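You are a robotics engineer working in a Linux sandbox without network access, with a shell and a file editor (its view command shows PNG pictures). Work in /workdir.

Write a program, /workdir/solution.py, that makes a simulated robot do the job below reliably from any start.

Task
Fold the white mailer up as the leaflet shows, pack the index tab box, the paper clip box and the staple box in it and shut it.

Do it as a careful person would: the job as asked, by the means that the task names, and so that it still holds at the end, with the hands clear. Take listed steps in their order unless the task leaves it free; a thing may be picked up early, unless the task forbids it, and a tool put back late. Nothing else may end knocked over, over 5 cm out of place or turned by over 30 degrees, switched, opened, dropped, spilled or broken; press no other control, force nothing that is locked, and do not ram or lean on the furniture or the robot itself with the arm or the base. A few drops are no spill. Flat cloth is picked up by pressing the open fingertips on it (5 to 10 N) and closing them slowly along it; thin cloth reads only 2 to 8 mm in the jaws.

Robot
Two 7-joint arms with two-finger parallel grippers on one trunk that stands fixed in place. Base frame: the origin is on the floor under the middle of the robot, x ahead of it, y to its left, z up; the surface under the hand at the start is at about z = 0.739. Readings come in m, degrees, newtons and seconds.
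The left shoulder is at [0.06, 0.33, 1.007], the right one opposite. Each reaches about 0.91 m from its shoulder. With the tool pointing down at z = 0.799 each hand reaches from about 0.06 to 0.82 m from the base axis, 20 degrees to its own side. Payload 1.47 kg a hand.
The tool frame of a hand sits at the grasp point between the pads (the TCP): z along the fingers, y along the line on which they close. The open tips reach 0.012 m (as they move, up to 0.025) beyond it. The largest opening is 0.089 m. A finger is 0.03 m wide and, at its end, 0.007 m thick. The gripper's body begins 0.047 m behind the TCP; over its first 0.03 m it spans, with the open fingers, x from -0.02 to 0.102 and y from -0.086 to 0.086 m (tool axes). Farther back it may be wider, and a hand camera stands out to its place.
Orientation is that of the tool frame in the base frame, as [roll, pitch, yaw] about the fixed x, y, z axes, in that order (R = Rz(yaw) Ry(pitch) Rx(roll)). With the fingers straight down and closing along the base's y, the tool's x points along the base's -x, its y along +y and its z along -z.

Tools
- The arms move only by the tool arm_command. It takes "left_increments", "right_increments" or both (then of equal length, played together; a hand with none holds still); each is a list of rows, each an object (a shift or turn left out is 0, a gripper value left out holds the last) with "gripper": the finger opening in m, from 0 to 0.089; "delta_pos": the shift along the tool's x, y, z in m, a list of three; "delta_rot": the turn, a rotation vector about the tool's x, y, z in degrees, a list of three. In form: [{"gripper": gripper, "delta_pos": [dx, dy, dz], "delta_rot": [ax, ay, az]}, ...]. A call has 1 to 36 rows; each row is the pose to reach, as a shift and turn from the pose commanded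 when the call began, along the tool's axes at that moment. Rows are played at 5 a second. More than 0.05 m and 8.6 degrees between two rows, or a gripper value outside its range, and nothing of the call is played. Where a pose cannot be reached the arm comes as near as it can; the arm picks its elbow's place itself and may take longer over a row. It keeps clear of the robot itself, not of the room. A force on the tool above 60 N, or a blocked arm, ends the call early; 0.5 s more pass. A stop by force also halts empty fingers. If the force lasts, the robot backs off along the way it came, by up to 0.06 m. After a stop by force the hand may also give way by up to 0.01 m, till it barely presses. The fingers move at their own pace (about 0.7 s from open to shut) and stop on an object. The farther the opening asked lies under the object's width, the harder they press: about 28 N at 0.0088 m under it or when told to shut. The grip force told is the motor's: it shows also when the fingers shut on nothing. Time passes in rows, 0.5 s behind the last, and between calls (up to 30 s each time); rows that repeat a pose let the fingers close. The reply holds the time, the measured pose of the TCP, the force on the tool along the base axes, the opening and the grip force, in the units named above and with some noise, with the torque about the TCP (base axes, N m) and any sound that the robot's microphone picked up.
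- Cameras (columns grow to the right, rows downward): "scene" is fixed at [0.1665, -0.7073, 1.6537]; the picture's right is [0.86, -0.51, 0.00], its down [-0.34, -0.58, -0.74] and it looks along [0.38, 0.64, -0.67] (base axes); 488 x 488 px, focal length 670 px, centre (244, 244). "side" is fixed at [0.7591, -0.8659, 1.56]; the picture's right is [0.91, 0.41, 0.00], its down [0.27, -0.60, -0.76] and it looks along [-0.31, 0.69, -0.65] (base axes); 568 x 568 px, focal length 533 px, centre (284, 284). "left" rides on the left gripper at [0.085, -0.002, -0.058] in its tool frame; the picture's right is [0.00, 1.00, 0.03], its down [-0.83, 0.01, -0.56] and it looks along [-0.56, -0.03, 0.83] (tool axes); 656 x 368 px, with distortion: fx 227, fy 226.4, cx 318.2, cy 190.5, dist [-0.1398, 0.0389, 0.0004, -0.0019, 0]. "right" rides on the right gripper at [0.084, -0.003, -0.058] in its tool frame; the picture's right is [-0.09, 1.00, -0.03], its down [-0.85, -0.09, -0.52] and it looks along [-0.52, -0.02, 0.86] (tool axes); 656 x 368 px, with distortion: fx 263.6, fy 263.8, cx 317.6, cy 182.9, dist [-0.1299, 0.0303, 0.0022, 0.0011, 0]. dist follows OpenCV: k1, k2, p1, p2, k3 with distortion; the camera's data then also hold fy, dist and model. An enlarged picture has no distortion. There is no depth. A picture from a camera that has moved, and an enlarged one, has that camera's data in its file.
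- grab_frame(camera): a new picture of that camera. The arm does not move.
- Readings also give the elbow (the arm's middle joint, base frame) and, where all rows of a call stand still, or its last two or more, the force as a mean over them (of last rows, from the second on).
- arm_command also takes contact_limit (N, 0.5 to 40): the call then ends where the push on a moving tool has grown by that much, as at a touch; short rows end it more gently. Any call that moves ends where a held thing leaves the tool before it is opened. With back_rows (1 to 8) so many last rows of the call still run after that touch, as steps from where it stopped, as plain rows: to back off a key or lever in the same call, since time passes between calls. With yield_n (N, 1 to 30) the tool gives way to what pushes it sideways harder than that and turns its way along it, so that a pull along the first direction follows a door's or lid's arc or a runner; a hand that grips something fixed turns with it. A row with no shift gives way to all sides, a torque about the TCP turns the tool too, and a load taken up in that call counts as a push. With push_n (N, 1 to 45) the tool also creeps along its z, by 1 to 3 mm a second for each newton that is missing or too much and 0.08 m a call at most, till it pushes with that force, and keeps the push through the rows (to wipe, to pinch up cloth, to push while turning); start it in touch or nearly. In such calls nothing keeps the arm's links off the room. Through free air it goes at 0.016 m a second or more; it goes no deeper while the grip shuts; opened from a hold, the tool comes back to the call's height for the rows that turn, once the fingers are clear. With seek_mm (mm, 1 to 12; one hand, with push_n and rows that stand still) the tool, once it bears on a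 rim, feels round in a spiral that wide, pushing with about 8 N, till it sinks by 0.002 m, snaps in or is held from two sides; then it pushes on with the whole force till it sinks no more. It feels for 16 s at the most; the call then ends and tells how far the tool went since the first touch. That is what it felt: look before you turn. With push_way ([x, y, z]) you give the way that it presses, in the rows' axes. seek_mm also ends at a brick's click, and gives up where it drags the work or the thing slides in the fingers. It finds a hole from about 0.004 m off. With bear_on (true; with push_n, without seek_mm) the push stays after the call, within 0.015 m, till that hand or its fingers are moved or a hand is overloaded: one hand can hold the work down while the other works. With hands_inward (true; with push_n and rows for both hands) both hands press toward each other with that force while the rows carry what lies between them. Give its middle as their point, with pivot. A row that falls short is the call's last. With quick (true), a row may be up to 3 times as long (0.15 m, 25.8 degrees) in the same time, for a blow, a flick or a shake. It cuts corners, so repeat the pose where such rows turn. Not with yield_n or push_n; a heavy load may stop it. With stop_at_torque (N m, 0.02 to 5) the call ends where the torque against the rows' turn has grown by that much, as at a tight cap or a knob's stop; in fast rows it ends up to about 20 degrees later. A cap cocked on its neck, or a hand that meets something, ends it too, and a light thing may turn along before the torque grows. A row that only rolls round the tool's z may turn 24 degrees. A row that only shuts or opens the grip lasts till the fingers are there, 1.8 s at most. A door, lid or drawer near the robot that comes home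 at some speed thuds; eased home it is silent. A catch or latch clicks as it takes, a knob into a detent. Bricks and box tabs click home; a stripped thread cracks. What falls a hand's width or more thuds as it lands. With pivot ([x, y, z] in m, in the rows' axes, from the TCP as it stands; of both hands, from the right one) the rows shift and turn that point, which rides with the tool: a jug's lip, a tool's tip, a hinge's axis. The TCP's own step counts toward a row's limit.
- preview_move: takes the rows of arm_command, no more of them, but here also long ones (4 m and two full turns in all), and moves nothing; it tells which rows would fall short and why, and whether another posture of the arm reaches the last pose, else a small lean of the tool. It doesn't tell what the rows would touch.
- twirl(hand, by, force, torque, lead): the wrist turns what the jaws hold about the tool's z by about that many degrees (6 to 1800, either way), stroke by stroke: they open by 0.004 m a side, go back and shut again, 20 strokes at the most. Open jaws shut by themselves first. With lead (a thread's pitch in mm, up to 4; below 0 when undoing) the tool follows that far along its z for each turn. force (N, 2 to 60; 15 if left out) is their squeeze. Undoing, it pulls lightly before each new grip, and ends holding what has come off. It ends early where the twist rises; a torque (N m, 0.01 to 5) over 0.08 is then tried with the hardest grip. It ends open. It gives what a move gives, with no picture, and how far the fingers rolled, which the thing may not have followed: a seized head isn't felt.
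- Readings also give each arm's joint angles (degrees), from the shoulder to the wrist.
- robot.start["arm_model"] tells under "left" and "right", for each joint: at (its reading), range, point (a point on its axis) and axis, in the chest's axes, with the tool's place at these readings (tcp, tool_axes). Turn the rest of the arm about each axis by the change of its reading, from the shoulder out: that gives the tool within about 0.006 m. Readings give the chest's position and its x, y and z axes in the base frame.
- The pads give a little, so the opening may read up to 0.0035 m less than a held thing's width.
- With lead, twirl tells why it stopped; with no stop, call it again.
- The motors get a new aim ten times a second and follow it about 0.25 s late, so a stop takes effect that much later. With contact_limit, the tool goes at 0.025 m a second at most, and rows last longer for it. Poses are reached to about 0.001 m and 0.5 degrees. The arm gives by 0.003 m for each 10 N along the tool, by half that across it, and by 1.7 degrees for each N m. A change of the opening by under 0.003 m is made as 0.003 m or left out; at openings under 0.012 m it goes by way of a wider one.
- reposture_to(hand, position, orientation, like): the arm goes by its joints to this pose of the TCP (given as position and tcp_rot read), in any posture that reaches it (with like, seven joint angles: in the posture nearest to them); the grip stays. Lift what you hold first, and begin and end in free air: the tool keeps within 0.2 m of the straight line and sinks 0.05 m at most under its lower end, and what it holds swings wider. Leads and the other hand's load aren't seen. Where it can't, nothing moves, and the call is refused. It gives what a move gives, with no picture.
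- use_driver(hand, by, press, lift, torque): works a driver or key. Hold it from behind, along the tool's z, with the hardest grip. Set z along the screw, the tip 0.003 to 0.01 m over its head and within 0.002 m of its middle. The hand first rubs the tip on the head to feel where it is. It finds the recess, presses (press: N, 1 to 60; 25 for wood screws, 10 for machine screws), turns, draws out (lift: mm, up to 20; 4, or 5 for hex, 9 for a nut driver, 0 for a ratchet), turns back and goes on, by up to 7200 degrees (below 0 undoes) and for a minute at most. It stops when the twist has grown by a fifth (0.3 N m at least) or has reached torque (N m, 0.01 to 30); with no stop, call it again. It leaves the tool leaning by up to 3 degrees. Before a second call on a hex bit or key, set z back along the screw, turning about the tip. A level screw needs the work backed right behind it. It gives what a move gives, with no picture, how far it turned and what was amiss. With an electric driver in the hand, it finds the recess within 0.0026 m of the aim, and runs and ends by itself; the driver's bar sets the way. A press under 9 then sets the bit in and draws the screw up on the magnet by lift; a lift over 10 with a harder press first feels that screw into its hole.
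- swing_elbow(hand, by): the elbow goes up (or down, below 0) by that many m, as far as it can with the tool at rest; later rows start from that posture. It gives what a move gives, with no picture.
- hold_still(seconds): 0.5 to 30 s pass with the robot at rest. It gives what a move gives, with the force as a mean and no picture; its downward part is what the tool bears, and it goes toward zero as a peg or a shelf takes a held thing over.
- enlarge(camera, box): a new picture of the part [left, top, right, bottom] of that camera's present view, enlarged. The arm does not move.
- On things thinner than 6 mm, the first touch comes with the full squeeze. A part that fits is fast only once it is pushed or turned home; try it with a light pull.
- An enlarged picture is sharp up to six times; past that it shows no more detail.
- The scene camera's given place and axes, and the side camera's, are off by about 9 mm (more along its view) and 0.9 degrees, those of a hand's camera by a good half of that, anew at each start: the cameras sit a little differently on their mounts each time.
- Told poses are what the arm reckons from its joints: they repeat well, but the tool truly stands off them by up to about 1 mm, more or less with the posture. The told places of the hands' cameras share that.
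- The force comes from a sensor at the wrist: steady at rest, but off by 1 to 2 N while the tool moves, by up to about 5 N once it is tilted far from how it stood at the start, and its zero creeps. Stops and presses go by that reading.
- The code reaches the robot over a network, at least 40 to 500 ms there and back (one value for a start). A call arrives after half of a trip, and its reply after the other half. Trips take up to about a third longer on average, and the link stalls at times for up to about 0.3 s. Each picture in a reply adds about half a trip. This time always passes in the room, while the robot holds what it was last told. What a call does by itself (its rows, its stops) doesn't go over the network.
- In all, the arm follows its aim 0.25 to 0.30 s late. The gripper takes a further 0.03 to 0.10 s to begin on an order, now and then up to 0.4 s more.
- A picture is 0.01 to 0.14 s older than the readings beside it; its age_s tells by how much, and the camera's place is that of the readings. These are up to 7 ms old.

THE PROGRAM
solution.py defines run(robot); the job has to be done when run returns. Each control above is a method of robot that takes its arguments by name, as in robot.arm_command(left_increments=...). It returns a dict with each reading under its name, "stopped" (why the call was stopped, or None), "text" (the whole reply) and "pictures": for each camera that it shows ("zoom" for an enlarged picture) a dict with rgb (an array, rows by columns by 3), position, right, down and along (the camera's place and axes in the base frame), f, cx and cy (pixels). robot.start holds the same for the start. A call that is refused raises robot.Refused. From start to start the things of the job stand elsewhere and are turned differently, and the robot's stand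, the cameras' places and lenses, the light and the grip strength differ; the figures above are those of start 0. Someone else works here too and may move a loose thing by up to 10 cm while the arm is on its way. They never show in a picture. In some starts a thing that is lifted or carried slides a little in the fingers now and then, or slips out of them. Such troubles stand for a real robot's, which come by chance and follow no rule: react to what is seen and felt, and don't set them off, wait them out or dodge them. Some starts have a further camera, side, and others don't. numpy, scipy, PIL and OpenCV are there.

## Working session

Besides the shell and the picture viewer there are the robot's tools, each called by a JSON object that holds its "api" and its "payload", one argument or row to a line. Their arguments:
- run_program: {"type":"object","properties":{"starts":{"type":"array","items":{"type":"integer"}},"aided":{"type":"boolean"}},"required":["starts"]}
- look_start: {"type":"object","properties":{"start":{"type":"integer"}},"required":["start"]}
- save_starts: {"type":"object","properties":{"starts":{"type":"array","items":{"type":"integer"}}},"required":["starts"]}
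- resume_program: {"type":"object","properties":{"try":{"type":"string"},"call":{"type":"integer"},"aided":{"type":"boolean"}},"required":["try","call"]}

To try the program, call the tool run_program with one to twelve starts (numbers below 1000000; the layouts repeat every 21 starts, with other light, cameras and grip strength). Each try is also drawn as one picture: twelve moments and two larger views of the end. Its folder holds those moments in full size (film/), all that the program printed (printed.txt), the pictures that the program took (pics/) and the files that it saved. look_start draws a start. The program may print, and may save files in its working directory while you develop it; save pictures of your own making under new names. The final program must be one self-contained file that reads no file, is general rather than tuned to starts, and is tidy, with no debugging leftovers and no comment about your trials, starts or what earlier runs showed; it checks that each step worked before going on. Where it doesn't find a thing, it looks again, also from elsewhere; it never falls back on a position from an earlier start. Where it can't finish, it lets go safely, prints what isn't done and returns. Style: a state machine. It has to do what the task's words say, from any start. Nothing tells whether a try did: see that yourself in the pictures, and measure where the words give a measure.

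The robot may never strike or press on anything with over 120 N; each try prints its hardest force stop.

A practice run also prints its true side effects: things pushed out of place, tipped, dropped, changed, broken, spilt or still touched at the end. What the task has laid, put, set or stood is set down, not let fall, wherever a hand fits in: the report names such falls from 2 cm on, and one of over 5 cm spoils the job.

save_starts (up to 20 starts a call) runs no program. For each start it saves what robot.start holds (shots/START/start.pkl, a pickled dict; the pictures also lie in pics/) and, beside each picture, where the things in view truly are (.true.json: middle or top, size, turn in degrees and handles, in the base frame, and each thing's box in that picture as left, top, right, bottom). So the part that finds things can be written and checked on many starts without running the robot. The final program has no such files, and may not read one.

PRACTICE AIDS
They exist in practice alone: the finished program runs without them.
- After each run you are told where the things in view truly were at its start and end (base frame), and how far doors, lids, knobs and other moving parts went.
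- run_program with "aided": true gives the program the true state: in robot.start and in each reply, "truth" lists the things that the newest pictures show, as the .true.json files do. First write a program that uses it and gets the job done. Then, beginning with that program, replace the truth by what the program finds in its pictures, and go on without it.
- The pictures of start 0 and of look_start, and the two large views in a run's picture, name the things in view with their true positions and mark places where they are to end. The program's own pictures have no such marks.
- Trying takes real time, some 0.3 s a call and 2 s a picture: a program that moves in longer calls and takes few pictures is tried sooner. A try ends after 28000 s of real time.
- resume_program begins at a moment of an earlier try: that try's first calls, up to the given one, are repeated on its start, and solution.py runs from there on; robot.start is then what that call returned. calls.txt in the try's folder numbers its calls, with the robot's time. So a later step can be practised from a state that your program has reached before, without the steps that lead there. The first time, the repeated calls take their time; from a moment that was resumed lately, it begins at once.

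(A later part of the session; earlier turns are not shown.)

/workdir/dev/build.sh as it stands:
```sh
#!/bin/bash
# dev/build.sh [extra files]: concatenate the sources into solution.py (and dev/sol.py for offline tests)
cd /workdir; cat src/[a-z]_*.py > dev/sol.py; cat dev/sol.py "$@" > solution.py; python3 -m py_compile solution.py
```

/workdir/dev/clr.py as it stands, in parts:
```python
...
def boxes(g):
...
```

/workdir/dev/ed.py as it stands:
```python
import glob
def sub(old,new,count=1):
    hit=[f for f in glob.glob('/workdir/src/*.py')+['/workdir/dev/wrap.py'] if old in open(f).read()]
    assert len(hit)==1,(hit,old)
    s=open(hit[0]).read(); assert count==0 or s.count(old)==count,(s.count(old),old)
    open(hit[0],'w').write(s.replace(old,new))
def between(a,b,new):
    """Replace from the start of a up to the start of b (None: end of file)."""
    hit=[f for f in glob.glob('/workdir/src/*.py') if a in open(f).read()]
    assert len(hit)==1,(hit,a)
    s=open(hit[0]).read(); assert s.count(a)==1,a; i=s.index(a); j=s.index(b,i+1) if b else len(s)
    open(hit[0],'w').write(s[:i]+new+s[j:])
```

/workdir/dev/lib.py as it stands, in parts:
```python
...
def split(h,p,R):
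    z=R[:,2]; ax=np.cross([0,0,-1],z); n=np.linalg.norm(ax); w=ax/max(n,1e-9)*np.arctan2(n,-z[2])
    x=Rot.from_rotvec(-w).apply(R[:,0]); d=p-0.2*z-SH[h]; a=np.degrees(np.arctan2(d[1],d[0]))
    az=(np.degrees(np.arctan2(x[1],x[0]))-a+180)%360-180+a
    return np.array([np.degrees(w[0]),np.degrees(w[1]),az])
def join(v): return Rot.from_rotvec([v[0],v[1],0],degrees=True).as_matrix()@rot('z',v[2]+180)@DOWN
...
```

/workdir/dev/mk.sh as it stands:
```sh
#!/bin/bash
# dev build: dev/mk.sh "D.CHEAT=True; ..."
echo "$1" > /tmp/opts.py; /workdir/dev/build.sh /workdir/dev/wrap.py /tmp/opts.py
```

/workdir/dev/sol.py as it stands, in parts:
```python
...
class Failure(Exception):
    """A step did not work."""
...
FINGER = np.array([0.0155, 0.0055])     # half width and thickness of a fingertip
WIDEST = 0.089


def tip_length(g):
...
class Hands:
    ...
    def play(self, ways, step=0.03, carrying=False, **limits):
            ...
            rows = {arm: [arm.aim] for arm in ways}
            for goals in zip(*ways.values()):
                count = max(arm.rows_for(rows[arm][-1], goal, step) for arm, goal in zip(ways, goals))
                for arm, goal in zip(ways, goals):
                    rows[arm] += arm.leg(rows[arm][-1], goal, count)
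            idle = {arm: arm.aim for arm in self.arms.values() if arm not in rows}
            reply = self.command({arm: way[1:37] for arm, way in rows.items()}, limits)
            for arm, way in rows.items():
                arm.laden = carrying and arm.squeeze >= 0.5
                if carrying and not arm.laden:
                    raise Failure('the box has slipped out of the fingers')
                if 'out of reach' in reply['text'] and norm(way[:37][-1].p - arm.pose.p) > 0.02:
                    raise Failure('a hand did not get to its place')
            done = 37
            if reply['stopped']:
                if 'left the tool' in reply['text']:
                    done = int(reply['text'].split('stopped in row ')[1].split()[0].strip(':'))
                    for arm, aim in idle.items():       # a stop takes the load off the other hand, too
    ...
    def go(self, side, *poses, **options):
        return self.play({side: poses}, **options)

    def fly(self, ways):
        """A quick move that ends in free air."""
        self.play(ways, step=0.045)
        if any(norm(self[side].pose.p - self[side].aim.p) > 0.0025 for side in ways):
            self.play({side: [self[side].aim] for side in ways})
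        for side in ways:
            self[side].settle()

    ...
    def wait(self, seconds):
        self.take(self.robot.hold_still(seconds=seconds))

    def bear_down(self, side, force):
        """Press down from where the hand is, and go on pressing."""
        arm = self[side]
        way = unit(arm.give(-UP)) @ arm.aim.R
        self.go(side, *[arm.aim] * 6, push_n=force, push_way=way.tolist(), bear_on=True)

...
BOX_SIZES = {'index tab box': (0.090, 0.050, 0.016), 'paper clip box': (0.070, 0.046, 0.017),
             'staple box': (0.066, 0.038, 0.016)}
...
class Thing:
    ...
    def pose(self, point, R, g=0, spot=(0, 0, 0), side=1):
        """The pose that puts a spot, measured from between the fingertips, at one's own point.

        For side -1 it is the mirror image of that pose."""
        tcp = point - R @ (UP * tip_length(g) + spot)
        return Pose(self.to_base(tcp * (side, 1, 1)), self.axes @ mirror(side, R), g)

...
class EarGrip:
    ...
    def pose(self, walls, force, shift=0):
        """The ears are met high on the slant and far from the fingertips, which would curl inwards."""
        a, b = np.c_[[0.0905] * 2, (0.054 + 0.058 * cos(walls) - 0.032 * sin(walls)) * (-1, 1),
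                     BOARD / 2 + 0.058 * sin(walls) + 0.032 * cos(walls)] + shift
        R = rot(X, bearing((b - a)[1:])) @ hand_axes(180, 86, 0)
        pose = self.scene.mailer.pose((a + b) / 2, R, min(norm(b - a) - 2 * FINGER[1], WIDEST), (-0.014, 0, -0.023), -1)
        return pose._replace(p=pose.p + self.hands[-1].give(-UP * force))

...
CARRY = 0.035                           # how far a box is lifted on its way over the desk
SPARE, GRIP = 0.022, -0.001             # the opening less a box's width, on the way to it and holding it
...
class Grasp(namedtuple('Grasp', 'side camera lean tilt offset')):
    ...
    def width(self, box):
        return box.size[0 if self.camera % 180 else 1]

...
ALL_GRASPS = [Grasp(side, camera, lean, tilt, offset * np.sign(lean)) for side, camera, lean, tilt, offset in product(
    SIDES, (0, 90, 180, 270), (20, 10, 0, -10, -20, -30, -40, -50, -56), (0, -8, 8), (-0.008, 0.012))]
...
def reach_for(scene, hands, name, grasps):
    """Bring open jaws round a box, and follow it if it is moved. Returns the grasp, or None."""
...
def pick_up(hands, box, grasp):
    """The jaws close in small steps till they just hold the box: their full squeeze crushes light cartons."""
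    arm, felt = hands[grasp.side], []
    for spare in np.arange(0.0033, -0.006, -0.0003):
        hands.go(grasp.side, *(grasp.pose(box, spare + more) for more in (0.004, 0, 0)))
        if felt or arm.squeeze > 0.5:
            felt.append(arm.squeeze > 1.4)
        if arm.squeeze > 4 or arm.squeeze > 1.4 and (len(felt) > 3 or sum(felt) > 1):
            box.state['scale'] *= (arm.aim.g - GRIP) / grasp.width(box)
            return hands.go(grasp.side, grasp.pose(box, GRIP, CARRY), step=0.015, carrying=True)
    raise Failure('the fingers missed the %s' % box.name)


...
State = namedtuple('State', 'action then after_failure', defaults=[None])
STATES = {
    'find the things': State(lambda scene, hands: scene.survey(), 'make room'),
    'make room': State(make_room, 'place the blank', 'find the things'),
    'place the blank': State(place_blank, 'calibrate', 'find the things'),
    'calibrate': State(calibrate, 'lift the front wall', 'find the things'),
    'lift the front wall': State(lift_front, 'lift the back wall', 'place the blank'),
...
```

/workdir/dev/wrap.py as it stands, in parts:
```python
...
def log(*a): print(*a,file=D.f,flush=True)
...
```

View /tmp/o.png

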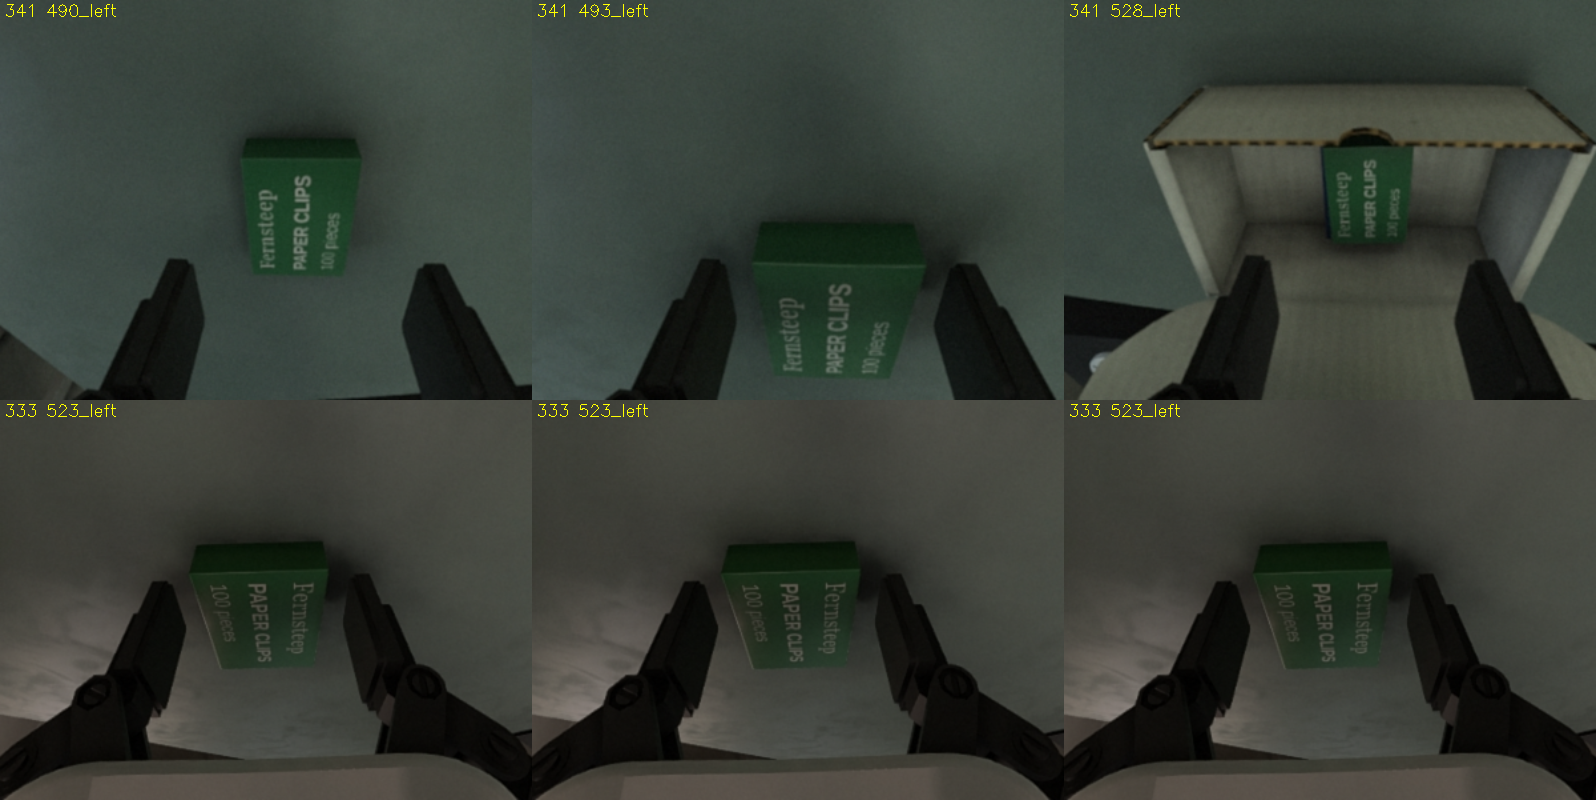

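```bash
cd /workdir && cat > /tmp/t4.py <<'E'
import glob,sys
for r,first in(('127_start341','493_left'),('127_start333','523_left')):
    fs=sorted(f.split('/')[-1][:-4] for f in glob.glob('/workdir/runs/%s/pics/*.png'%r) if 'left' in f or 'right' in f)
    calls=[l.split() for l in open('/workdir/runs/%s/calls.txt'%r)]
    grabs=[i for i,c in enumerate(calls) if c[-1]=='grab_frame']; fs=fs[len(fs)-len(grabs):]
    i=grabs[fs.index(first)]
    print(r,' '.join('%s:%s%.1f'%(calls[k][0],fs[grabs.index(k)]+'/' if k in grabs else '',float(calls[k][1])-float(calls[k-1][1])) for k in range(i,i+32)))
E
python3 /tmp/t4.py; sed -n '/== pack the paper/,/== pack the staple/p' runs/128_start341/log.txt | tail -14 | cut -c1-120
```

```text
127_start341 444:493_left/0.2 445:2.1 446:1.7 447:1.6 448:1.4 449:1.5 450:1.5 451:1.3 452:1.4 453:1.5 454:1.4 455:1.3 456:1.7 457:1.3 458:4.0 459:1.8 460:3.9 461:3.7 462:1.2 463:2.8 464:2.6 465:1.5 466:2.0 467:0.9 468:1.5 469:519_left/0.2 470:520_right/0.2 471:3.2 472:0.9 473:1.8 474:0.9 475:3.0
127_start333 475:523_left/0.0 476:1.9 477:1.4 478:1.2 479:1.4 480:1.4 481:1.4 482:1.7 483:1.2 484:1.2 485:4.2 486:1.4 487:4.8 488:3.7 489:1.0 490:1.7 491:1.7 492:1.4 493:1.9 494:0.8 495:1.4 496:545_left/0.1 497:546_right/0.1 498:3.0 499:0.8 500:1.7 501:0.8 502:2.0 503:1.2 504:553_left/0.1 505:554_right/0.1 506:1.3
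#469 t=737 pick_up L(328.5 -85.7 40.8) F(-0 -0 -0) o46.8/3  | pap(524 329 793 y-17 t0)
#470 t=741 lower_into_tray L(-0.5 -131.3 83.5) F(-0 -0 -0) o46.8/2  | pap(567 -3 836 y0 t0)
#471 t=743 lower_into_tray L(0.1 -14.2 84.4) F(-0 0 -1) o46.8/3  | pap(450 -2 836 y0 t0)
  look65 0.80 err(-0.3 0.4 0.1) 
#474 t=744 lower_into_tray L(0.3 -14.7 79.7) F(-0 -0 -1) o46.8/2  | pap(451 -1 832 y0 t0)
#475 t=747 lower_into_tray L(-0.0 -12.4 30.6) F(-0 -0 -0) o46.8/3  | pap(449 -1 783 y0 t0)
#476 t=748 set_down L(-0.2 -4.3 30.9) F(-0 -0 -1) o46.8/2  | pap(441 -2 783 y0 t0)
#477 t=750 set_down L(-0.4 -4.6 24.3) F(-0 0 -0) o46.8/2 stopped in row 7 (left hand): TOUCH | pap(441 -2 777 y0 t0)
#478 t=751 set_down L(-0.4 -4.6 25.9) F(-0 0 -0) o56.7  |
#479 t=753 lower_into_tray L(0.8 -18.6 82.9) F(-0 0 -0) o56.7  |
#480 t=754 lies_packed L(-0.8 -30.0 115.9) F(-0 -0 -0) o59.7  |
  look66 0.83 err(-0.2 0.5 0.1) 
#483 t=756 lies_packed L(0.5 -110.1 164.9) F(-0 0 -1) o59.7  |
== pack the staple box call 483 t=756
```

```bash
cd /workdir; cat > solution.py <<'E'
def show(r):
    t=[x for x in r.get('truth',[]) if x['name'] in('paper clip box','white mailer')]
    print(r['time'],r['left_position'],r['left_opening'],r['left_grasp_force'],[(x['centre'],x.get('tilt')) for x in t],[l for l in r['text'].split('\n') if 'heard' in l or 'stopped' in l])
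def run(robot):
    show(robot.start)
    rs=[robot.hold_still(seconds=0.5) for _ in range(25)]
    print('hold',[r['left_grasp_force'] for r in rs]); show(rs[-1])
    rs=[robot.hold_still(seconds=3) for _ in range(10)]
    print('hold3',[r['left_grasp_force'] for r in rs],[r['left_opening'] for r in rs])
    print('right',[r['right_grasp_force'] for r in rs])
    print(sorted(robot.grab_frame(camera='left')))
E
```

```text
(no output)
```

{"api": "resume_program", "payload": {
  "try": "127_start341",
  "call": 459,
  "aided": true
}}

```text
start 341: the program ran to its end; ended at 806 s after 36 calls; force stops 0; side effects: kit clips was dropped, not set down; paper clip box was let fall 6 cm into its place; picture: runs/129_start341/film.png
truly, at the start (base frame, m): white mailer middle [0.54, -0.046, 0.751], turned -68.0 degrees; index tab box middle [0.886, -0.343, 0.757], turned 169.0 degrees; white mailer inside top [0.543, -0.045, 0.753], turned -68.0 degrees; paper clip box middle [0.524, 0.33, 0.758], turned -17.0 degrees; staple box middle [0.415, -0.259, 0.758], turned -91.0 degrees; white mailer left inner wall middle [0.465, 0.136, 0.751], turned to 0.0 degrees (shut 90.0, open 0.0); white mailer left wall top middle [0.478, 0.104, 0.751], turned to 0.0 degrees (shut 90.0, open 0.0); white mailer left outer wall middle [0.492, 0.071, 0.751], turned to -0.0 degrees (shut 90.0, open 0.0); white mailer left front ear middle [0.418, 0.027, 0.751], turned to -0.0 degrees (shut 90.0, open 0.0); white mailer right inner wall middle [0.614, -0.228, 0.751], turned to 0.0 degrees (shut 90.0, open 0.0); white mailer left back ear middle [0.575, 0.092, 0.751], turned to 0.0 degrees (shut 90.0, open 0.0); white mailer right wall top middle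 [0.601, -0.196, 0.751], turned to 0.0 degrees (shut 90.0, open 0.0); white mailer right front ear middle [0.504, -0.184, 0.751], turned to -0.0 degrees (shut 90.0, open 0.0); white mailer right outer wall middle [0.587, -0.163, 0.751], turned to -0.0 degrees (shut 90.0, open 0.0); white mailer left lid wing middle [0.658, 0.117, 0.751], turned to 0.0 degrees (shut 90.0, open 0.0); white mailer front wall middle [0.46, -0.079, 0.751], turned to 0.0 degrees (shut 90.0, open 0.0)
truly, at the end (base frame, m): white mailer middle [0.449, -0.001, 0.751], turned 90.0 degrees; index tab box middle [0.441, -0.001, 0.76], turned -180.0 degrees; white mailer inside top [0.445, -0.001, 0.753], turned 90.0 degrees; paper clip box middle [0.448, -0.005, 0.777], turned 2.0 degrees; staple box middle [0.391, -0.329, 0.758], turned -102.0 degrees; white mailer lid middle [0.393, -0.001, 0.869], turned to -1.3 degrees (shut 90.0, open 0.0); white mailer front wall middle [0.504, -0.001, 0.783], turned to 89.4 degrees (shut 90.0, open 0.0); white mailer left wall top middle [0.449, -0.091, 0.816], turned to 93.6 degrees (shut 90.0, open 0.0); white mailer right wall top middle [0.449, 0.09, 0.816], turned to 93.0 degrees (shut 90.0, open 0.0); white mailer back wall middle [0.395, -0.001, 0.784], turned to 89.5 degrees (shut 90.0, open 0.0); white mailer left inner wall middle [0.449, -0.087, 0.784], turned to 85.7 degrees (shut 90.0, open 0.0); white mailer right inner wall middle [0.449, 0.086, 0.784], turned to 86.4 degrees (shut 90.0, open 0.0); white mailer left front ear middle [0.48, -0.091, 0.782], turned to 89.5 degrees (shut 90.0, open 0.0); white mailer right front ear middle [0.48, 0.089, 0.782], turned to 89.5 degrees (shut 90.0, open 0.0); white mailer left outer wall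 middle [0.449, -0.094, 0.784], turned to 89.6 degrees (shut 90.0, open 0.0); white mailer tuck flap middle [0.39, -0.001, 0.95], turned to -1.4 degrees (shut 90.0, open 0.0)
truly, parts that move: white mailer left inner wall turns from 90 (shut) to 0 (open) degrees: 0 at the start, 0 to 108.5 on the way, 85.7 at the end; white mailer left wall top turns from 90 (shut) to 0 (open) degrees: 0 at the start, 0 to 98.7 on the way, 93.6 at the end; white mailer left outer wall turns from 90 (shut) to 0 (open) degrees: -0 at the start, -0.8 to 90.5 on the way, 89.6 at the end; white mailer left front ear turns from 90 (shut) to 0 (open) degrees: -0 at the start, -10.9 to 172 on the way, 89.5 at the end; white mailer right inner wall turns from 90 (shut) to 0 (open) degrees: 0 at the start, 0 to 109.8 on the way, 86.4 at the end; white mailer left back ear turns from 90 (shut) to 0 (open) degrees: 0 at the start, -13.8 to 169.1 on the way, 89.5 at the end; white mailer right wall top turns from 90 (shut) to 0 (open) degrees: 0 at the start, 0 to 99.2 on the way, 93 at the end; white mailer right front ear turns from 90 (shut) to 0 (open) degrees: -0 at the start, -10.9 to 172 on the way, 89.5 at the end
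739.4 [0.467, -0.0021, 0.8577] 0.0459 0.0 [([0.449, -0.001, 0.751], 0), ([0.448, -0.005, 0.777], 0)] ['stopped in row 4 (left hand): the held thing left the tool; the commanded pose is now the measured one']
hold [0.1, 0.1, 0.1, 0.0, 0.1, 0.0, 0.1, 0.0, 0.1, 0.0, 0.0, 0.1, 0.1, 0.1, 0.0, 0.1, 0.2, 0.1, 0.1, 0.1, 0.0, 0.0, 0.2, 0.1, 0.0]
768.5 [0.467, -0.0021, 0.8576] 0.0459 0.0 [([0.449, -0.001, 0.751], 0), ([0.448, -0.005, 0.777], 0)] []
hold3 [0.1, 0.0, 0.0, 0.1, 0.0, 0.1, 0.1, 0.1, 0.1, 0.0] [0.0459, 0.0459, 0.0459, 0.0459, 0.0459, 0.0459, 0.0459, 0.0459, 0.0459, 0.0459]
right [21.1, 21.9, 20.9, 21.2, 20.8, 20.6, 21.4, 21.1, 21.7, 21.5]
['pictures', 'stopped', 'taken', 'text', 'truth']
```

```bash
cd /workdir; cat > solution.py <<'E'
import numpy as np
from scipy.spatial.transform import Rotation
def show(r,w=''):
    t=[x for x in r.get('truth',[]) if x['name'] in('paper clip box',)]
    print(w,r['time'],r['left_opening'],r['left_grasp_force'],[(np.round((np.array(x['centre'])-r['left_position'])*1000).tolist(),x.get('tilt')) for x in t],*[l[:60] for l in r['text'].split('\n') if 'heard' in l or 'stopped' in l])
def run(robot):
    r=robot.start; show(r)
    rs=[robot.hold_still(seconds=0.5) for _ in range(16)]
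    print('hold',[r['left_grasp_force'] for r in rs]); show(rs[-1])
    R=Rotation.from_euler('xyz',r['left_tcp_rot'],degrees=True).as_matrix()
    for s in (-1,1)*4:
        r=robot.arm_command(left_increments=[dict(delta_pos=(np.array([s*0.117*k/4,0,0])@R).tolist()) for k in (1,2,3,4)]); show(r,'move')
        if r['left_grasp_force']<0.4: break
E
```

```text
(no output)
```

{"api": "resume_program", "payload": {
  "try": "127_start341",
  "call": 458,
  "aided": true
}}

```text
start 341: the program ran to its end; ended at 757 s after 17 calls; force stops 0; side effects: kit clips was dropped, not set down; paper clip box was let fall 8 cm into its place; picture: runs/130_start341/film.png
truly, at the start (base frame, m): white mailer middle [0.54, -0.046, 0.751], turned -68.0 degrees; index tab box middle [0.886, -0.343, 0.757], turned 169.0 degrees; white mailer inside top [0.543, -0.045, 0.753], turned -68.0 degrees; paper clip box middle [0.524, 0.33, 0.758], turned -17.0 degrees; staple box middle [0.415, -0.259, 0.758], turned -91.0 degrees; white mailer left inner wall middle [0.465, 0.136, 0.751], turned to 0.0 degrees (shut 90.0, open 0.0); white mailer left wall top middle [0.478, 0.104, 0.751], turned to 0.0 degrees (shut 90.0, open 0.0); white mailer left outer wall middle [0.492, 0.071, 0.751], turned to -0.0 degrees (shut 90.0, open 0.0); white mailer left front ear middle [0.418, 0.027, 0.751], turned to -0.0 degrees (shut 90.0, open 0.0); white mailer right inner wall middle [0.614, -0.228, 0.751], turned to 0.0 degrees (shut 90.0, open 0.0); white mailer left back ear middle [0.575, 0.092, 0.751], turned to 0.0 degrees (shut 90.0, open 0.0); white mailer right wall top middle [0.601, -0.196, 0.751], turned to 0.0 degrees (shut 90.0, open 0.0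); white mailer right front ear middle [0.504, -0.184, 0.751], turned to -0.0 degrees (shut 90.0, open 0.0); white mailer right outer wall middle [0.587, -0.163, 0.751], turned to -0.0 degrees (shut 90.0, open 0.0); white mailer left lid wing middle [0.658, 0.117, 0.751], turned to 0.0 degrees (shut 90.0, open 0.0); white mailer front wall middle [0.46, -0.079, 0.751], turned to 0.0 degrees (shut 90.0, open 0.0)
truly, at the end (base frame, m): white mailer middle [0.45, -0.001, 0.751], turned 90.0 degrees; index tab box middle [0.441, -0.001, 0.76], turned -180.0 degrees; white mailer inside top [0.446, -0.001, 0.753], turned 90.0 degrees; paper clip box middle [0.569, -0.002, 0.758], turned 1.0 degrees; staple box middle [0.391, -0.329, 0.758], turned -102.0 degrees; white mailer front wall middle [0.504, -0.001, 0.783], turned to 89.4 degrees (shut 90.0, open 0.0); white mailer left front ear middle [0.48, -0.091, 0.782], turned to 89.5 degrees (shut 90.0, open 0.0); white mailer right front ear middle [0.48, 0.09, 0.782], turned to 89.5 degrees (shut 90.0, open 0.0); white mailer left wall top middle [0.45, -0.091, 0.816], turned to 93.6 degrees (shut 90.0, open 0.0); white mailer right wall top middle [0.449, 0.09, 0.816], turned to 93.0 degrees (shut 90.0, open 0.0); white mailer left inner wall middle [0.45, -0.087, 0.784], turned to 85.7 degrees (shut 90.0, open 0.0); white mailer right inner wall middle [0.449, 0.086, 0.784], turned to 86.4 degrees (shut 90.0, open 0.0); white mailer left outer wall middle [0.45, -0.094, 0.784], turned to 89.6 degrees (shut 90.0, open 0.0); white mailer right outer wall middle [0.449, 0.093, 0.784], turned to 89.6 degrees (shut 90.0, open 0.0); white mailer lid middle [0.393, -0.001, 0.869], turned to -1.4 degrees (shut 90.0,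 open 0.0); white mailer back wall middle [0.395, -0.001, 0.784], turned to 89.5 degrees (shut 90.0, open 0.0)
truly, parts that move: white mailer left inner wall turns from 90 (shut) to 0 (open) degrees: 0 at the start, 0 to 108.5 on the way, 85.7 at the end; white mailer left wall top turns from 90 (shut) to 0 (open) degrees: 0 at the start, 0 to 98.7 on the way, 93.6 at the end; white mailer left outer wall turns from 90 (shut) to 0 (open) degrees: -0 at the start, -0.8 to 90.5 on the way, 89.6 at the end; white mailer left front ear turns from 90 (shut) to 0 (open) degrees: -0 at the start, -10.9 to 172 on the way, 89.5 at the end; white mailer right inner wall turns from 90 (shut) to 0 (open) degrees: 0 at the start, 0 to 109.8 on the way, 86.4 at the end; white mailer left back ear turns from 90 (shut) to 0 (open) degrees: 0 at the start, -13.8 to 169.1 on the way, 89.5 at the end; white mailer right wall top turns from 90 (shut) to 0 (open) degrees: 0 at the start, 0 to 99.2 on the way, 93 at the end; white mailer right front ear turns from 90 (shut) to 0 (open) degrees: -0 at the start, -10.9 to 172 on the way, 89.5 at the end
 737.6 0.0468 26.9 [([-15.0, -0.0, -21.0], 0)]
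hold [27.3, 0.1, 0.1, 0.0, 0.1, 0.0, 0.1, 0.0, 0.1, 0.0, 0.0, 0.1, 0.1, 0.1, 0.0, 0.1]
 756.3 0.0459 0.1 [([-15.0, -0.0, -99.0], 0)]
move 757.2 0.0459 0.0 [([8.0, -1.0, -99.0], 0)] stopped in row 1 (left hand): the held thing left the tool;
```

```bash
cd /workdir; cat > /tmp/t5.py <<'E'
import re,glob,collections
C=collections.Counter()
for d in sorted(glob.glob('/workdir/runs/*/log.txt')):
    if int(d.split('/')[-2][:3])<79: continue
    cur=[];name=''
    for l in open(d):
        m=re.match(r'#\d+ t=(\d+) (pick_up|park|pack|lower_into_tray|set_down) .* o([\d.]+)/?(\d*)',l)
        if m: cur.append((int(m[1]),m[2],float(m[3]),int(m[4] or 0),'crack' in l)); continue
        if cur and (l.startswith(('!!','==')) or 'box' in l[:6]):
            p=[c for c in cur if c[1]=='pick_up']
            if len(p)>1:
                f=max(c[3] for c in cur); slip='slipped' in l; crack=any(c[4] for c in cur)
                C[name,'hard' if f>8 else 'light','crack' if crack else 'slip' if slip else 'ok']+=1
                if slip or (f>8 and not crack): print(d.split('/')[-2],name,'SLIP' if slip else 'ok',f,'N',cur[-1][0]-p[-1][0]+1,'s',end=' | ')
            cur=[]
        m=re.match(r'\s+box\d+ (\w+)',l)
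        if m: name=m[1]
print(); print(sorted(C.items()))
E
python3 /tmp/t5.py
```

```text
079_start0 paper ok 18 N 11 s | 079_start0 paper ok 19 N 16 s | 079_start12 paper ok 18 N 9 s | 079_start7 paper ok 18 N 10 s | 084_start117 paper ok 19 N 9 s | 084_start121 paper ok 16 N 8 s | 085_start117 paper ok 19 N 10 s | 086_start110 index SLIP 26 N 1 s | 086_start136 paper ok 18 N 8 s | 086_start137 paper ok 17 N 9 s | 086_start142 paper ok 18 N 8 s | 092_start63 paper ok 19 N 9 s | 092_start64 paper ok 28 N 17 s | 092_start67 paper ok 18 N 17 s | 096_start72 paper ok 27 N 16 s | 096_start75 paper ok 17 N 9 s | 096_start78 paper ok 27 N 15 s | 096_start80 paper ok 16 N 17 s | 096_start82 paper ok 17 N 10 s | 100_start149 index SLIP 2 N 1 s | 100_start158 paper ok 27 N 16 s | 100_start165 paper ok 24 N 18 s | 101_start76 paper ok 24 N 9 s | 103_start82 paper ok 26 N 10 s | 106_start76 paper ok 23 N 9 s | 106_start82 paper SLIP 2 N 4 s | 108_start149 paper ok 20 N 19 s | 108_start152 paper ok 24 N 16 s | 108_start163 paper ok 21 N 16 s | 108_start76 paper ok 24 N 10 s | 108_start76 paper ok 18 N 18 s | 108_start78 paper ok 27 N 8 s | 108_start82 paper ok 25 N 10 s | 109_start214 paper SLIP 27 N 4 s | 109_start216 paper ok 27 N 15 s | 109_start216 stapl SLIP 2 N 5 s | 109_start222 index SLIP 2 N 4 s | 109_start222 stapl SLIP 2 N 6 s | 110_start227 paper ok 28 N 21 s | 110_start228 paper ok 19 N 21 s | 110_start240 paper ok 16 N 11 s | 110_start240 paper ok 27 N 18 s | 110_start245 paper ok 18 N 11 s | 110_start245 paper SLIP 18 N 5 s | 110_start245 paper ok 19 N 16 s | 112_start304 paper ok 18 N 9 s | 112_start304 paper ok 24 N 16 s | 112_start307 paper ok 27 N 8 s | 112_start307 paper ok 28 N 16 s | 122_start327 paper ok 21 N 9 s | 128_start334 index SLIP 2 N 5 s | 
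[(('index', 'hard', 'slip'), 1), (('index', 'light', 'crack'), 1), (('index', 'light', 'ok'), 175), (('index', 'light', 'slip'), 3), (('paper', 'hard', 'ok'), 42), (('paper', 'hard', 'slip'), 2), (('paper', 'light', 'ok'), 89), (('paper', 'light', 'slip'), 1), (('stapl', 'light', 'crack'), 1), (('stapl', 'light', 'ok'), 141), (('stapl', 'light', 'slip'), 2)]
```

```bash
cd /workdir; cat > /tmp/exp.py <<'E'
def sweep(scene,hands):
    for name in BOX_SIZES:
        try: grasp=reach_for(scene,hands,name,ALL_GRASPS)
        except Failure: grasp=None
        if not grasp: continue
        box=scene.boxes[name]; arm=hands[grasp.side]; out=[]; hands.heard=''
        for spare in np.arange(0.0033,-0.005,-0.00015):
            hands.go(grasp.side,*(grasp.pose(box,spare+more) for more in (0.004,0,0)))
            F=[arm.squeeze]; o=arm.pose.g
            for _ in range(7 if F[0]>0.3 or out and '/' in out[-1] else 0): hands.wait(0.5); F.append(arm.squeeze)
            out.append('%.2f:%.1f'%(arm.aim.g*1000,o*1000)+('/%.1f~%.2f±%.1f'%(F[0],np.mean(F[1:]),np.std(F[1:])) if len(F)>1 else ''))
            if max(F)>8 or 'crack' in hands.heard: out.append('CRACK' if 'crack' in hands.heard else 'BOOST'); break
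        i=next((k for k,c in enumerate(out) if '/' in c),len(out))
        log('SWEEP',name[:5],arm.name[0],grasp.camera,*out[max(i-2,0):])
        hands.go(grasp.side,grasp.pose(box,SPARE)); hands.fly({grasp.side:[grasp.pose(box,SPARE,0.06)]})
    raise KeyboardInterrupt
STATES['make room']=State(sweep,None)
E
dev/build.sh dev/wrap.py /tmp/exp.py
```

```text
(no output)
```

{"api": "run_program", "payload": {
  "starts": [334,307,341],
  "aided": true
}}

```text
start 334: the program ran to its end; ended at 450 s after 370 calls; force stops 0; side effects: kit cards broken; kit staples broken; picture: runs/131_start334/film.png
truly, at the start (base frame, m): white mailer middle [0.518, -0.089, 0.75], turned -105.0 degrees; index tab box middle [0.602, -0.426, 0.757], turned -107.0 degrees; white mailer inside top [0.522, -0.09, 0.752], turned -105.0 degrees; paper clip box middle [0.849, -0.23, 0.757], turned 19.0 degrees; staple box middle [0.559, 0.209, 0.757], turned 7.0 degrees; white mailer left front ear middle [0.466, 0.043, 0.75], turned to -0.0 degrees (shut 90.0, open 0.0); white mailer right inner wall middle [0.466, -0.279, 0.75], turned to 0.0 degrees (shut 90.0, open 0.0); white mailer right wall top middle [0.475, -0.245, 0.75], turned to 0.0 degrees (shut 90.0, open 0.0); white mailer front wall middle [0.435, -0.066, 0.75], turned to 0.0 degrees (shut 90.0, open 0.0); white mailer right front ear middle [0.406, -0.176, 0.75], turned to -0.0 degrees (shut 90.0, open 0.0); white mailer right outer wall middle [0.485, -0.21, 0.75], turned to -0.0 degrees (shut 90.0, open 0.0); white mailer left outer wall middle [0.551, 0.033, 0.75], turned to -0.0 degrees (shut 90.0, open 0.0); white mailer left wall top middle [0.56, 0.067, 0.75], turned to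 0.0 degrees (shut 90.0, open 0.0); white mailer left inner wall middle [0.57, 0.101, 0.75], turned to 0.0 degrees (shut 90.0, open 0.0); white mailer right back ear middle [0.57, -0.221, 0.75], turned to 0.0 degrees (shut 90.0, open 0.0); white mailer left back ear middle [0.63, -0.001, 0.75], turned to 0.0 degrees (shut 90.0, open 0.0)
truly, at the end (base frame, m): white mailer middle [0.518, -0.089, 0.75], turned -105.0 degrees; index tab box middle [0.602, -0.426, 0.757], turned -106.0 degrees; white mailer inside top [0.522, -0.09, 0.752], turned -105.0 degrees; paper clip box middle [0.849, -0.23, 0.757], turned 19.0 degrees; staple box middle [0.56, 0.209, 0.757], turned 7.0 degrees; white mailer left inner wall middle [0.57, 0.101, 0.75], turned to 0.0 degrees (shut 90.0, open 0.0); white mailer left wall top middle [0.56, 0.067, 0.75], turned to 0.0 degrees (shut 90.0, open 0.0); white mailer left outer wall middle [0.551, 0.033, 0.75], turned to -0.0 degrees (shut 90.0, open 0.0); white mailer left front ear middle [0.466, 0.043, 0.75], turned to -0.0 degrees (shut 90.0, open 0.0); white mailer left back ear middle [0.63, -0.001, 0.75], turned to 0.0 degrees (shut 90.0, open 0.0); white mailer left lid wing middle [0.711, -0.031, 0.75], turned to 0.0 degrees (shut 90.0, open 0.0); white mailer right inner wall middle [0.466, -0.279, 0.75], turned to 0.0 degrees (shut 90.0, open 0.0); white mailer front wall middle [0.435, -0.066, 0.75], turned to 0.0 degrees (shut 90.0, open 0.0); white mailer right wall top middle [0.475, -0.245, 0.75], turned to 0.0 degrees (shut 90.0, open 0.0); white mailer back wall middle [0.602, -0.111, 0.75], turned to -0.0 degrees (shut 90.0, open 0.0); white mailer right outer wall middle [0.485, -0.21, 0.75], turned to -0.0 degrees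 (shut 90.0, open 0.0)
truly, parts that move: white mailer left front ear turns from 90 (shut) to 0 (open) degrees: -0 at the start, -0 to -0 on the way, -0 at the end; white mailer right inner wall turns from 90 (shut) to 0 (open) degrees: 0 at the start, 0 to 0 on the way, 0 at the end; white mailer right wall top turns from 90 (shut) to 0 (open) degrees: 0 at the start, 0 to 0 on the way, 0 at the end; white mailer front wall turns from 90 (shut) to 0 (open) degrees: 0 at the start, 0 to 0 on the way, 0 at the end; white mailer right front ear turns from 90 (shut) to 0 (open) degrees: -0 at the start, -0 to -0 on the way, -0 at the end; white mailer right outer wall turns from 90 (shut) to 0 (open) degrees: -0 at the start, -0 to -0 on the way, -0 at the end; white mailer left outer wall turns from 90 (shut) to 0 (open) degrees: -0 at the start, -0 to -0 on the way, -0 at the end; white mailer left wall top turns from 90 (shut) to 0 (open) degrees: 0 at the start, 0 to 0 on the way, 0 at the end

start 307: the program ran to its end; ended at 460 s after 387 calls; force stops 0; side effects: kit cards broken; kit staples broken; picture: runs/131_start307/film.png
truly, at the start (base frame, m): white mailer middle [0.62, -0.024, 0.74], turned 144.0 degrees; index tab box middle [0.562, 0.354, 0.746], turned -103.0 degrees; white mailer inside top [0.618, -0.028, 0.742], turned 144.0 degrees; paper clip box middle [0.707, -0.211, 0.747], turned -171.0 degrees; staple box middle [0.611, -0.335, 0.747], turned -94.0 degrees; white mailer tuck flap middle [0.473, -0.23, 0.74], turned to -0.0 degrees (shut 90.0, open 0.0); white mailer lid middle [0.52, -0.164, 0.74], turned to -0.0 degrees (shut 90.0, open 0.0); white mailer right lid wing middle [0.434, -0.102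, 0.74], turned to 0.0 degrees (shut 90.0, open 0.0); white mailer left lid wing middle [0.607, -0.225, 0.74], turned to 0.0 degrees (shut 90.0, open 0.0); white mailer back wall middle [0.57, -0.095, 0.74], turned to -0.0 degrees (shut 90.0, open 0.0); white mailer right back ear middle [0.478, -0.027, 0.74], turned to 0.0 degrees (shut 90.0, open 0.0); white mailer left back ear middle [0.663, -0.16, 0.74], turned to 0.0 degrees (shut 90.0, open 0.0); white mailer right inner wall middle [0.46, 0.09, 0.74], turned to 0.0 degrees (shut 90.0, open 0.0); white mailer right wall top middle [0.489, 0.07, 0.74], turned to 0.0 degrees (shut 90.0, open 0.0); white mailer right outer wall middle [0.518, 0.049, 0.74], turned to -0.0 degrees (shut 90.0, open 0.0); white mailer right front ear middle [0.577, 0.111, 0.74], turned to -0.0 degrees (shut 90.0, open 0.0)
truly, at the end (base frame, m): white mailer middle [0.62, -0.024, 0.74], turned 144.0 degrees; index tab box middle [0.563, 0.354, 0.746], turned -103.0 degrees; white mailer inside top [0.618, -0.028, 0.742], turned 144.0 degrees; paper clip box middle [0.707, -0.211, 0.747], turned -172.0 degrees; staple box middle [0.611, -0.335, 0.747], turned -94.0 degrees; white mailer left lid wing middle [0.607, -0.225, 0.74], turned to 0.0 degrees (shut 90.0, open 0.0); white mailer tuck flap middle [0.473, -0.23, 0.74], turned to -0.0 degrees (shut 90.0, open 0.0); white mailer left back ear middle [0.663, -0.16, 0.74], turned to 0.0 degrees (shut 90.0, open 0.0); white mailer lid middle [0.52, -0.164, 0.74], turned to -0.0 degrees (shut 90.0, open 0.0); white mailer back wall middle [0.57, -0.095, 0.74], turned to -0.0 degrees (shut 90.0, open 0.0); white mailer left wall top middle [0.752, -0.119, 0.74], turned to 0.0 degrees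 (shut 90.0, open 0.0); white mailer left inner wall middle [0.781, -0.139, 0.74], turned to 0.0 degrees (shut 90.0, open 0.0); white mailer left outer wall middle [0.723, -0.098, 0.74], turned to -0.0 degrees (shut 90.0, open 0.0); white mailer right lid wing middle [0.434, -0.102, 0.74], turned to 0.0 degrees (shut 90.0, open 0.0); white mailer right back ear middle [0.478, -0.027, 0.74], turned to 0.0 degrees (shut 90.0, open 0.0); white mailer left front ear middle [0.762, -0.022, 0.74], turned to -0.0 degrees (shut 90.0, open 0.0)
truly, parts that move: white mailer tuck flap turns from 90 (shut) to 0 (open) degrees: -0 at the start, -0 to -0 on the way, -0 at the end; white mailer lid turns from 90 (shut) to 0 (open) degrees: -0 at the start, -0 to -0 on the way, -0 at the end; white mailer right lid wing turns from 90 (shut) to 0 (open) degrees: 0 at the start, 0 to 0 on the way, 0 at the end; white mailer left lid wing turns from 90 (shut) to 0 (open) degrees: 0 at the start, 0 to 0 on the way, 0 at the end; white mailer back wall turns from 90 (shut) to 0 (open) degrees: -0 at the start, -0 to -0 on the way, -0 at the end; white mailer right back ear turns from 90 (shut) to 0 (open) degrees: 0 at the start, 0 to 0 on the way, 0 at the end; white mailer left back ear turns from 90 (shut) to 0 (open) degrees: 0 at the start, 0 to 0 on the way, 0 at the end; white mailer right inner wall turns from 90 (shut) to 0 (open) degrees: 0 at the start, 0 to 0 on the way, 0 at the end

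start 341: the program ran to its end; ended at 510 s after 385 calls; force stops 0; side effects: none; picture: runs/131_start341/film.png
truly, at the start (base frame, m): white mailer middle [0.54, -0.046, 0.751], turned -68.0 degrees; index tab box middle [0.886, -0.343, 0.757], turned 169.0 degrees; white mailer inside top [0.543, -0.045, 0.753], turned -68.0 degrees; paper clip box middle [0.524, 0.33, 0.758], turned -17.0 degrees; staple box middle [0.415, -0.259, 0.758], turned -91.0 degrees; white mailer left inner wall middle [0.465, 0.136, 0.751], turned to 0.0 degrees (shut 90.0, open 0.0); white mailer left wall top middle [0.478, 0.104, 0.751], turned to 0.0 degrees (shut 90.0, open 0.0); white mailer left outer wall middle [0.492, 0.071, 0.751], turned to -0.0 degrees (shut 90.0, open 0.0); white mailer left front ear middle [0.418, 0.027, 0.751], turned to -0.0 degrees (shut 90.0, open 0.0); white mailer right inner wall middle [0.614, -0.228, 0.751], turned to 0.0 degrees (shut 90.0, open 0.0); white mailer left back ear middle [0.575, 0.092, 0.751], turned to 0.0 degrees (shut 90.0, open 0.0); white mailer right wall top middle [0.601, -0.196, 0.751], turned to 0.0 degrees (shut 90.0, open 0.0); white mailer right front ear middle [0.504, -0.184, 0.751], turned to -0.0 degrees (shut 90.0, open 0.0); white mailer right outer wall middle [0.587, -0.163, 0.751], turned to -0.0 degrees (shut 90.0, open 0.0); white mailer left lid wing middle [0.658, 0.117, 0.751], turned to 0.0 degrees (shut 90.0, open 0.0); white mailer front wall middle [0.46, -0.079, 0.751], turned to 0.0 degrees (shut 90.0, open 0.0)
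truly, at the end (base frame, m): white mailer middle [0.54, -0.046, 0.751], turned -68.0 degrees; index tab box middle [0.887, -0.343, 0.757], turned 169.0 degrees; white mailer inside top [0.543, -0.045, 0.753], turned -68.0 degrees; paper clip box middle [0.441, 0.322, 0.758], turned -16.0 degrees; staple box middle [0.415, -0.259, 0.758], turned -91.0 degrees; white mailer right front ear middle [0.504, -0.184, 0.751], turned to -0.0 degrees (shut 90.0, open 0.0); white mailer front wall middle [0.46, -0.079, 0.751], turned to 0.0 degrees (shut 90.0, open 0.0); white mailer right wall top middle [0.601, -0.196, 0.751], turned to 0.0 degrees (shut 90.0, open 0.0); white mailer right outer wall middle [0.587, -0.163, 0.751], turned to -0.0 degrees (shut 90.0, open 0.0); white mailer right inner wall middle [0.614, -0.228, 0.751], turned to 0.0 degrees (shut 90.0, open 0.0); white mailer right back ear middle [0.661, -0.119, 0.751], turned to 0.0 degrees (shut 90.0, open 0.0); white mailer left front ear middle [0.418, 0.027, 0.751], turned to -0.0 degrees (shut 90.0, open 0.0); white mailer back wall middle [0.62, -0.013, 0.751], turned to -0.0 degrees (shut 90.0, open 0.0); white mailer left outer wall middle [0.492, 0.071, 0.751], turned to -0.0 degrees (shut 90.0, open 0.0); white mailer left wall top middle [0.478, 0.104, 0.751], turned to 0.0 degrees (shut 90.0, open 0.0); white mailer right lid wing middle [0.738, -0.079, 0.751], turned to 0.0 degrees (shut 90.0, open 0.0)
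truly, parts that move: white mailer left inner wall turns from 90 (shut) to 0 (open) degrees: 0 at the start, 0 to 0 on the way, 0 at the end; white mailer left wall top turns from 90 (shut) to 0 (open) degrees: 0 at the start, 0 to 0 on the way, 0 at the end; white mailer left outer wall turns from 90 (shut) to 0 (open) degrees: -0 at the start, -0 to -0 on the way, -0 at the end; white mailer left front ear turns from 90 (shut) to 0 (open) degrees: -0 at the start, -0 to -0 on the way, -0 at the end; white mailer right inner wall turns from 90 (shut) to 0 (open) degrees: 0 at the start, 0 to 0 on the way, 0 at the end; white mailer left back ear turns from 90 (shut) to 0 (open) degrees: 0 at the start, 0 to 0 on the way, 0 at the end; white mailer right wall top turns from 90 (shut) to 0 (open) degrees: 0 at the start, 0 to 0 on the way, 0 at the end; white mailer right front ear turns from 90 (shut) to 0 (open) degrees: -0 at the start, -0 to -0 on the way, -0 at the end
```

```bash
cd /workdir && grep SWEEP runs/131_*/log.txt | sed 's/runs.131_start//; s/.log.txt:SWEEP//'
```

```text
307 index l 0 52.69:52.8 52.54:52.8 52.39:52.5/1.0~0.57±0.3 52.24:52.5/0.8~0.54±0.2 52.09:52.5/0.1~0.26±0.3 51.94:52.0/1.0~1.00±0.3 51.79:52.5/0.6~0.51±0.3 51.64:52.0/1.7~1.44±0.3 51.49:52.0/0.2~0.76±0.3 51.34:52.0/1.4~1.57±0.3 51.19:52.0/2.0~1.50±0.5 51.04:51.5/2.5~2.44±0.4 50.89:51.5/2.3~2.44±0.2 50.74:51.5/2.8~2.49±0.2 50.59:50.4/0.1~0.36±0.1 CRACK
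307 paper r 0 48.45:48.4 48.30:48.1 48.15:48.1/0.9~0.39±0.2 48.00:48.1/0.0~0.11±0.1 47.85:48.1/0.0~0.06±0.1 47.70:48.1/0.0~0.07±0.0 47.55:48.1/1.9~1.76±0.3 47.40:48.1/0.7~0.70±0.2 47.25:48.1/1.1~1.24±0.2 47.10:48.1/2.7~2.53±0.3 46.95:48.1/2.2~2.63±0.2 46.80:48.1/27.2~27.40±0.3 BOOST
307 stapl r 0 39.43:39.5 39.28:39.5 39.13:38.7/0.4~0.41±0.2 38.98:39.3/0.0~0.04±0.0 38.83:38.7/0.5~1.01±0.2 38.68:39.3/0.2~0.56±0.3 38.53:38.7/1.6~1.71±0.4 38.38:38.7/2.3~1.53±0.3 38.23:38.7/1.3~1.07±0.3 38.08:38.7/2.3~1.60±0.3 37.93:38.5/2.2~2.23±0.2 37.78:38.7/1.4~1.54±0.2 37.63:38.5/2.0~2.30±0.2 37.48:35.9/0.2~0.06±0.0 CRACK
334 index r 0 52.67:53.1 52.52:52.8 52.37:52.8/0.8~0.63±0.2 52.22:52.8/0.2~0.34±0.2 52.07:52.5/1.5~1.04±0.3 51.92:52.5/0.4~0.41±0.2 51.77:52.5/1.0~0.80±0.2 51.62:51.9/1.8~1.67±0.2 51.47:51.9/2.1~2.36±0.3 51.32:51.9/2.2~2.63±0.2 51.17:51.9/2.6~2.39±0.2 51.02:51.9/2.1~2.61±0.2 50.87:46.1/13.5~0.06±0.0 CRACK
334 paper r 0 45.74:45.5 45.59:46.1 45.44:45.5/1.6~1.91±0.3 45.29:45.5/0.5~0.30±0.3 45.14:45.5/0.3~0.60±0.3 44.99:45.5/2.3~2.57±0.2 44.84:45.5/2.5~2.54±0.3 44.69:45.5/2.6~2.47±0.3 44.54:45.5/18.2~17.99±0.3 BOOST
334 stapl l 0 36.34:36.5 36.19:36.5 36.04:35.7/0.9~0.27±0.2 35.89:35.7/0.0~0.07±0.0 35.74:36.0/0.1~0.03±0.0 35.59:35.7/0.9~1.03±0.3 35.44:35.7/0.1~0.07±0.0 35.29:35.7/0.0~0.06±0.1 35.14:35.7/1.0~1.44±0.3 34.99:35.7/0.2~0.84±0.3 34.84:35.7/1.2~1.03±0.4 34.69:35.7/0.8~0.89±0.2 34.54:35.1/1.6~1.99±0.2 34.39:35.1/2.4~2.36±0.1 34.24:35.1/2.7~2.51±0.3 34.09:35.1/3.0~2.80±0.4 33.94:33.9/0.0~0.04±0.0 CRACK
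341 index r 0 48.74:48.3 48.59:48.3 48.44:48.3/0.4~0.30±0.2 48.29:48.3/0.1~0.09±0.1 48.14:48.3/0.0~0.03±0.0 47.99:48.3/2.0~1.63±0.2 47.84:48.3/0.4~0.44±0.3 47.69:48.3/0.7~0.74±0.2 47.54:48.3/1.9~2.13±0.4 47.39:48.0/2.6~2.66±0.2 47.24:46.8/24.4~1.06±0.3 BOOST
341 paper l 0 47.26:47.7 47.11:47.7 46.96:46.8/0.7~0.79±0.2 46.81:46.8/0.0~0.07±0.1 46.66:46.8/0.0~0.06±0.0 46.51:46.8/0.0~0.07±0.0 46.36:46.8/0.4~0.33±0.1 46.21:46.8/2.1~1.94±0.3 46.06:46.8/1.3~1.46±0.4 45.91:46.8/2.5~2.17±0.2 45.76:46.8/2.7~2.64±0.2 45.61:46.8/27.5~27.33±0.4 BOOST
341 stapl r 0 36.89:36.9 36.74:36.9 36.59:36.9/0.8~0.83±0.3 36.44:36.9/2.0~2.07±0.2 36.29:36.9/0.0~0.60±0.3 36.14:36.9/2.4~2.04±0.3 35.99:36.9/2.7~2.64±0.3 35.84:36.9/2.3~2.57±0.2 35.69:36.9/3.5~3.53±0.2 35.54:36.9/3.3~3.63±0.3 35.39:36.9/3.9~3.36±0.3 35.24:36.9/4.3~3.91±0.2 35.09:36.9/6.1~6.00±0.3 34.94:36.3/7.2~7.19±0.2 34.79:36.3/7.4~7.61±0.2 34.64:36.9/5.7~5.81±0.2 34.49:36.3/7.9~7.74±0.4 BOOST
```

```bash
cd /workdir && cat > /tmp/e2.py <<'E'
from ed import *
between('''    arm, felt = hands[grasp.side], []''','''    raise Failure('the fingers missed''','''    arm, spare, felt = hands[grasp.side], 0.0033, False
    while spare > -0.006:
        hands.go(grasp.side, *(grasp.pose(box, spare + more) for more in (0.004, 0, 0)))
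        felt |= arm.squeeze > FELT
        if arm.squeeze > 2 * FELT and hands.mean_squeeze(arm) > HOLDS:
            box.state['scale'] *= (arm.aim.g - GRIP) / grasp.width(box)
            return hands.go(grasp.side, grasp.pose(box, GRIP, CARRY), step=0.015, carrying=True)
        spare -= 0.0001 if felt else 0.00025
''')
sub('''WIDEST = 0.089
''','''WIDEST = 0.089
FELT, HOLDS = 0.35, 1.6                 # grip forces: something is between the fingers, a small box can be lifted
''')
sub('''                arm.laden = carrying and arm.squeeze >= 0.5
''','''                arm.laden = carrying and (arm.squeeze > 2 * FELT or self.mean_squeeze(arm) > FELT)
''')
sub('''    def bear_down(self, side, force):''','''    def mean_squeeze(self, arm):
        """A single reading of a light grip is too noisy to go by."""
        readings = [arm.squeeze]
        for _ in range(3):
            self.wait(0.5)
            readings.append(arm.squeeze)
        return np.mean(readings)

    def bear_down(self, side, force):''')
E
dev/py /tmp/e2.py && dev/mk.sh "D.UNTIL='fold the wings'; HOLDS=1.15"
```

```text
(no output)
```

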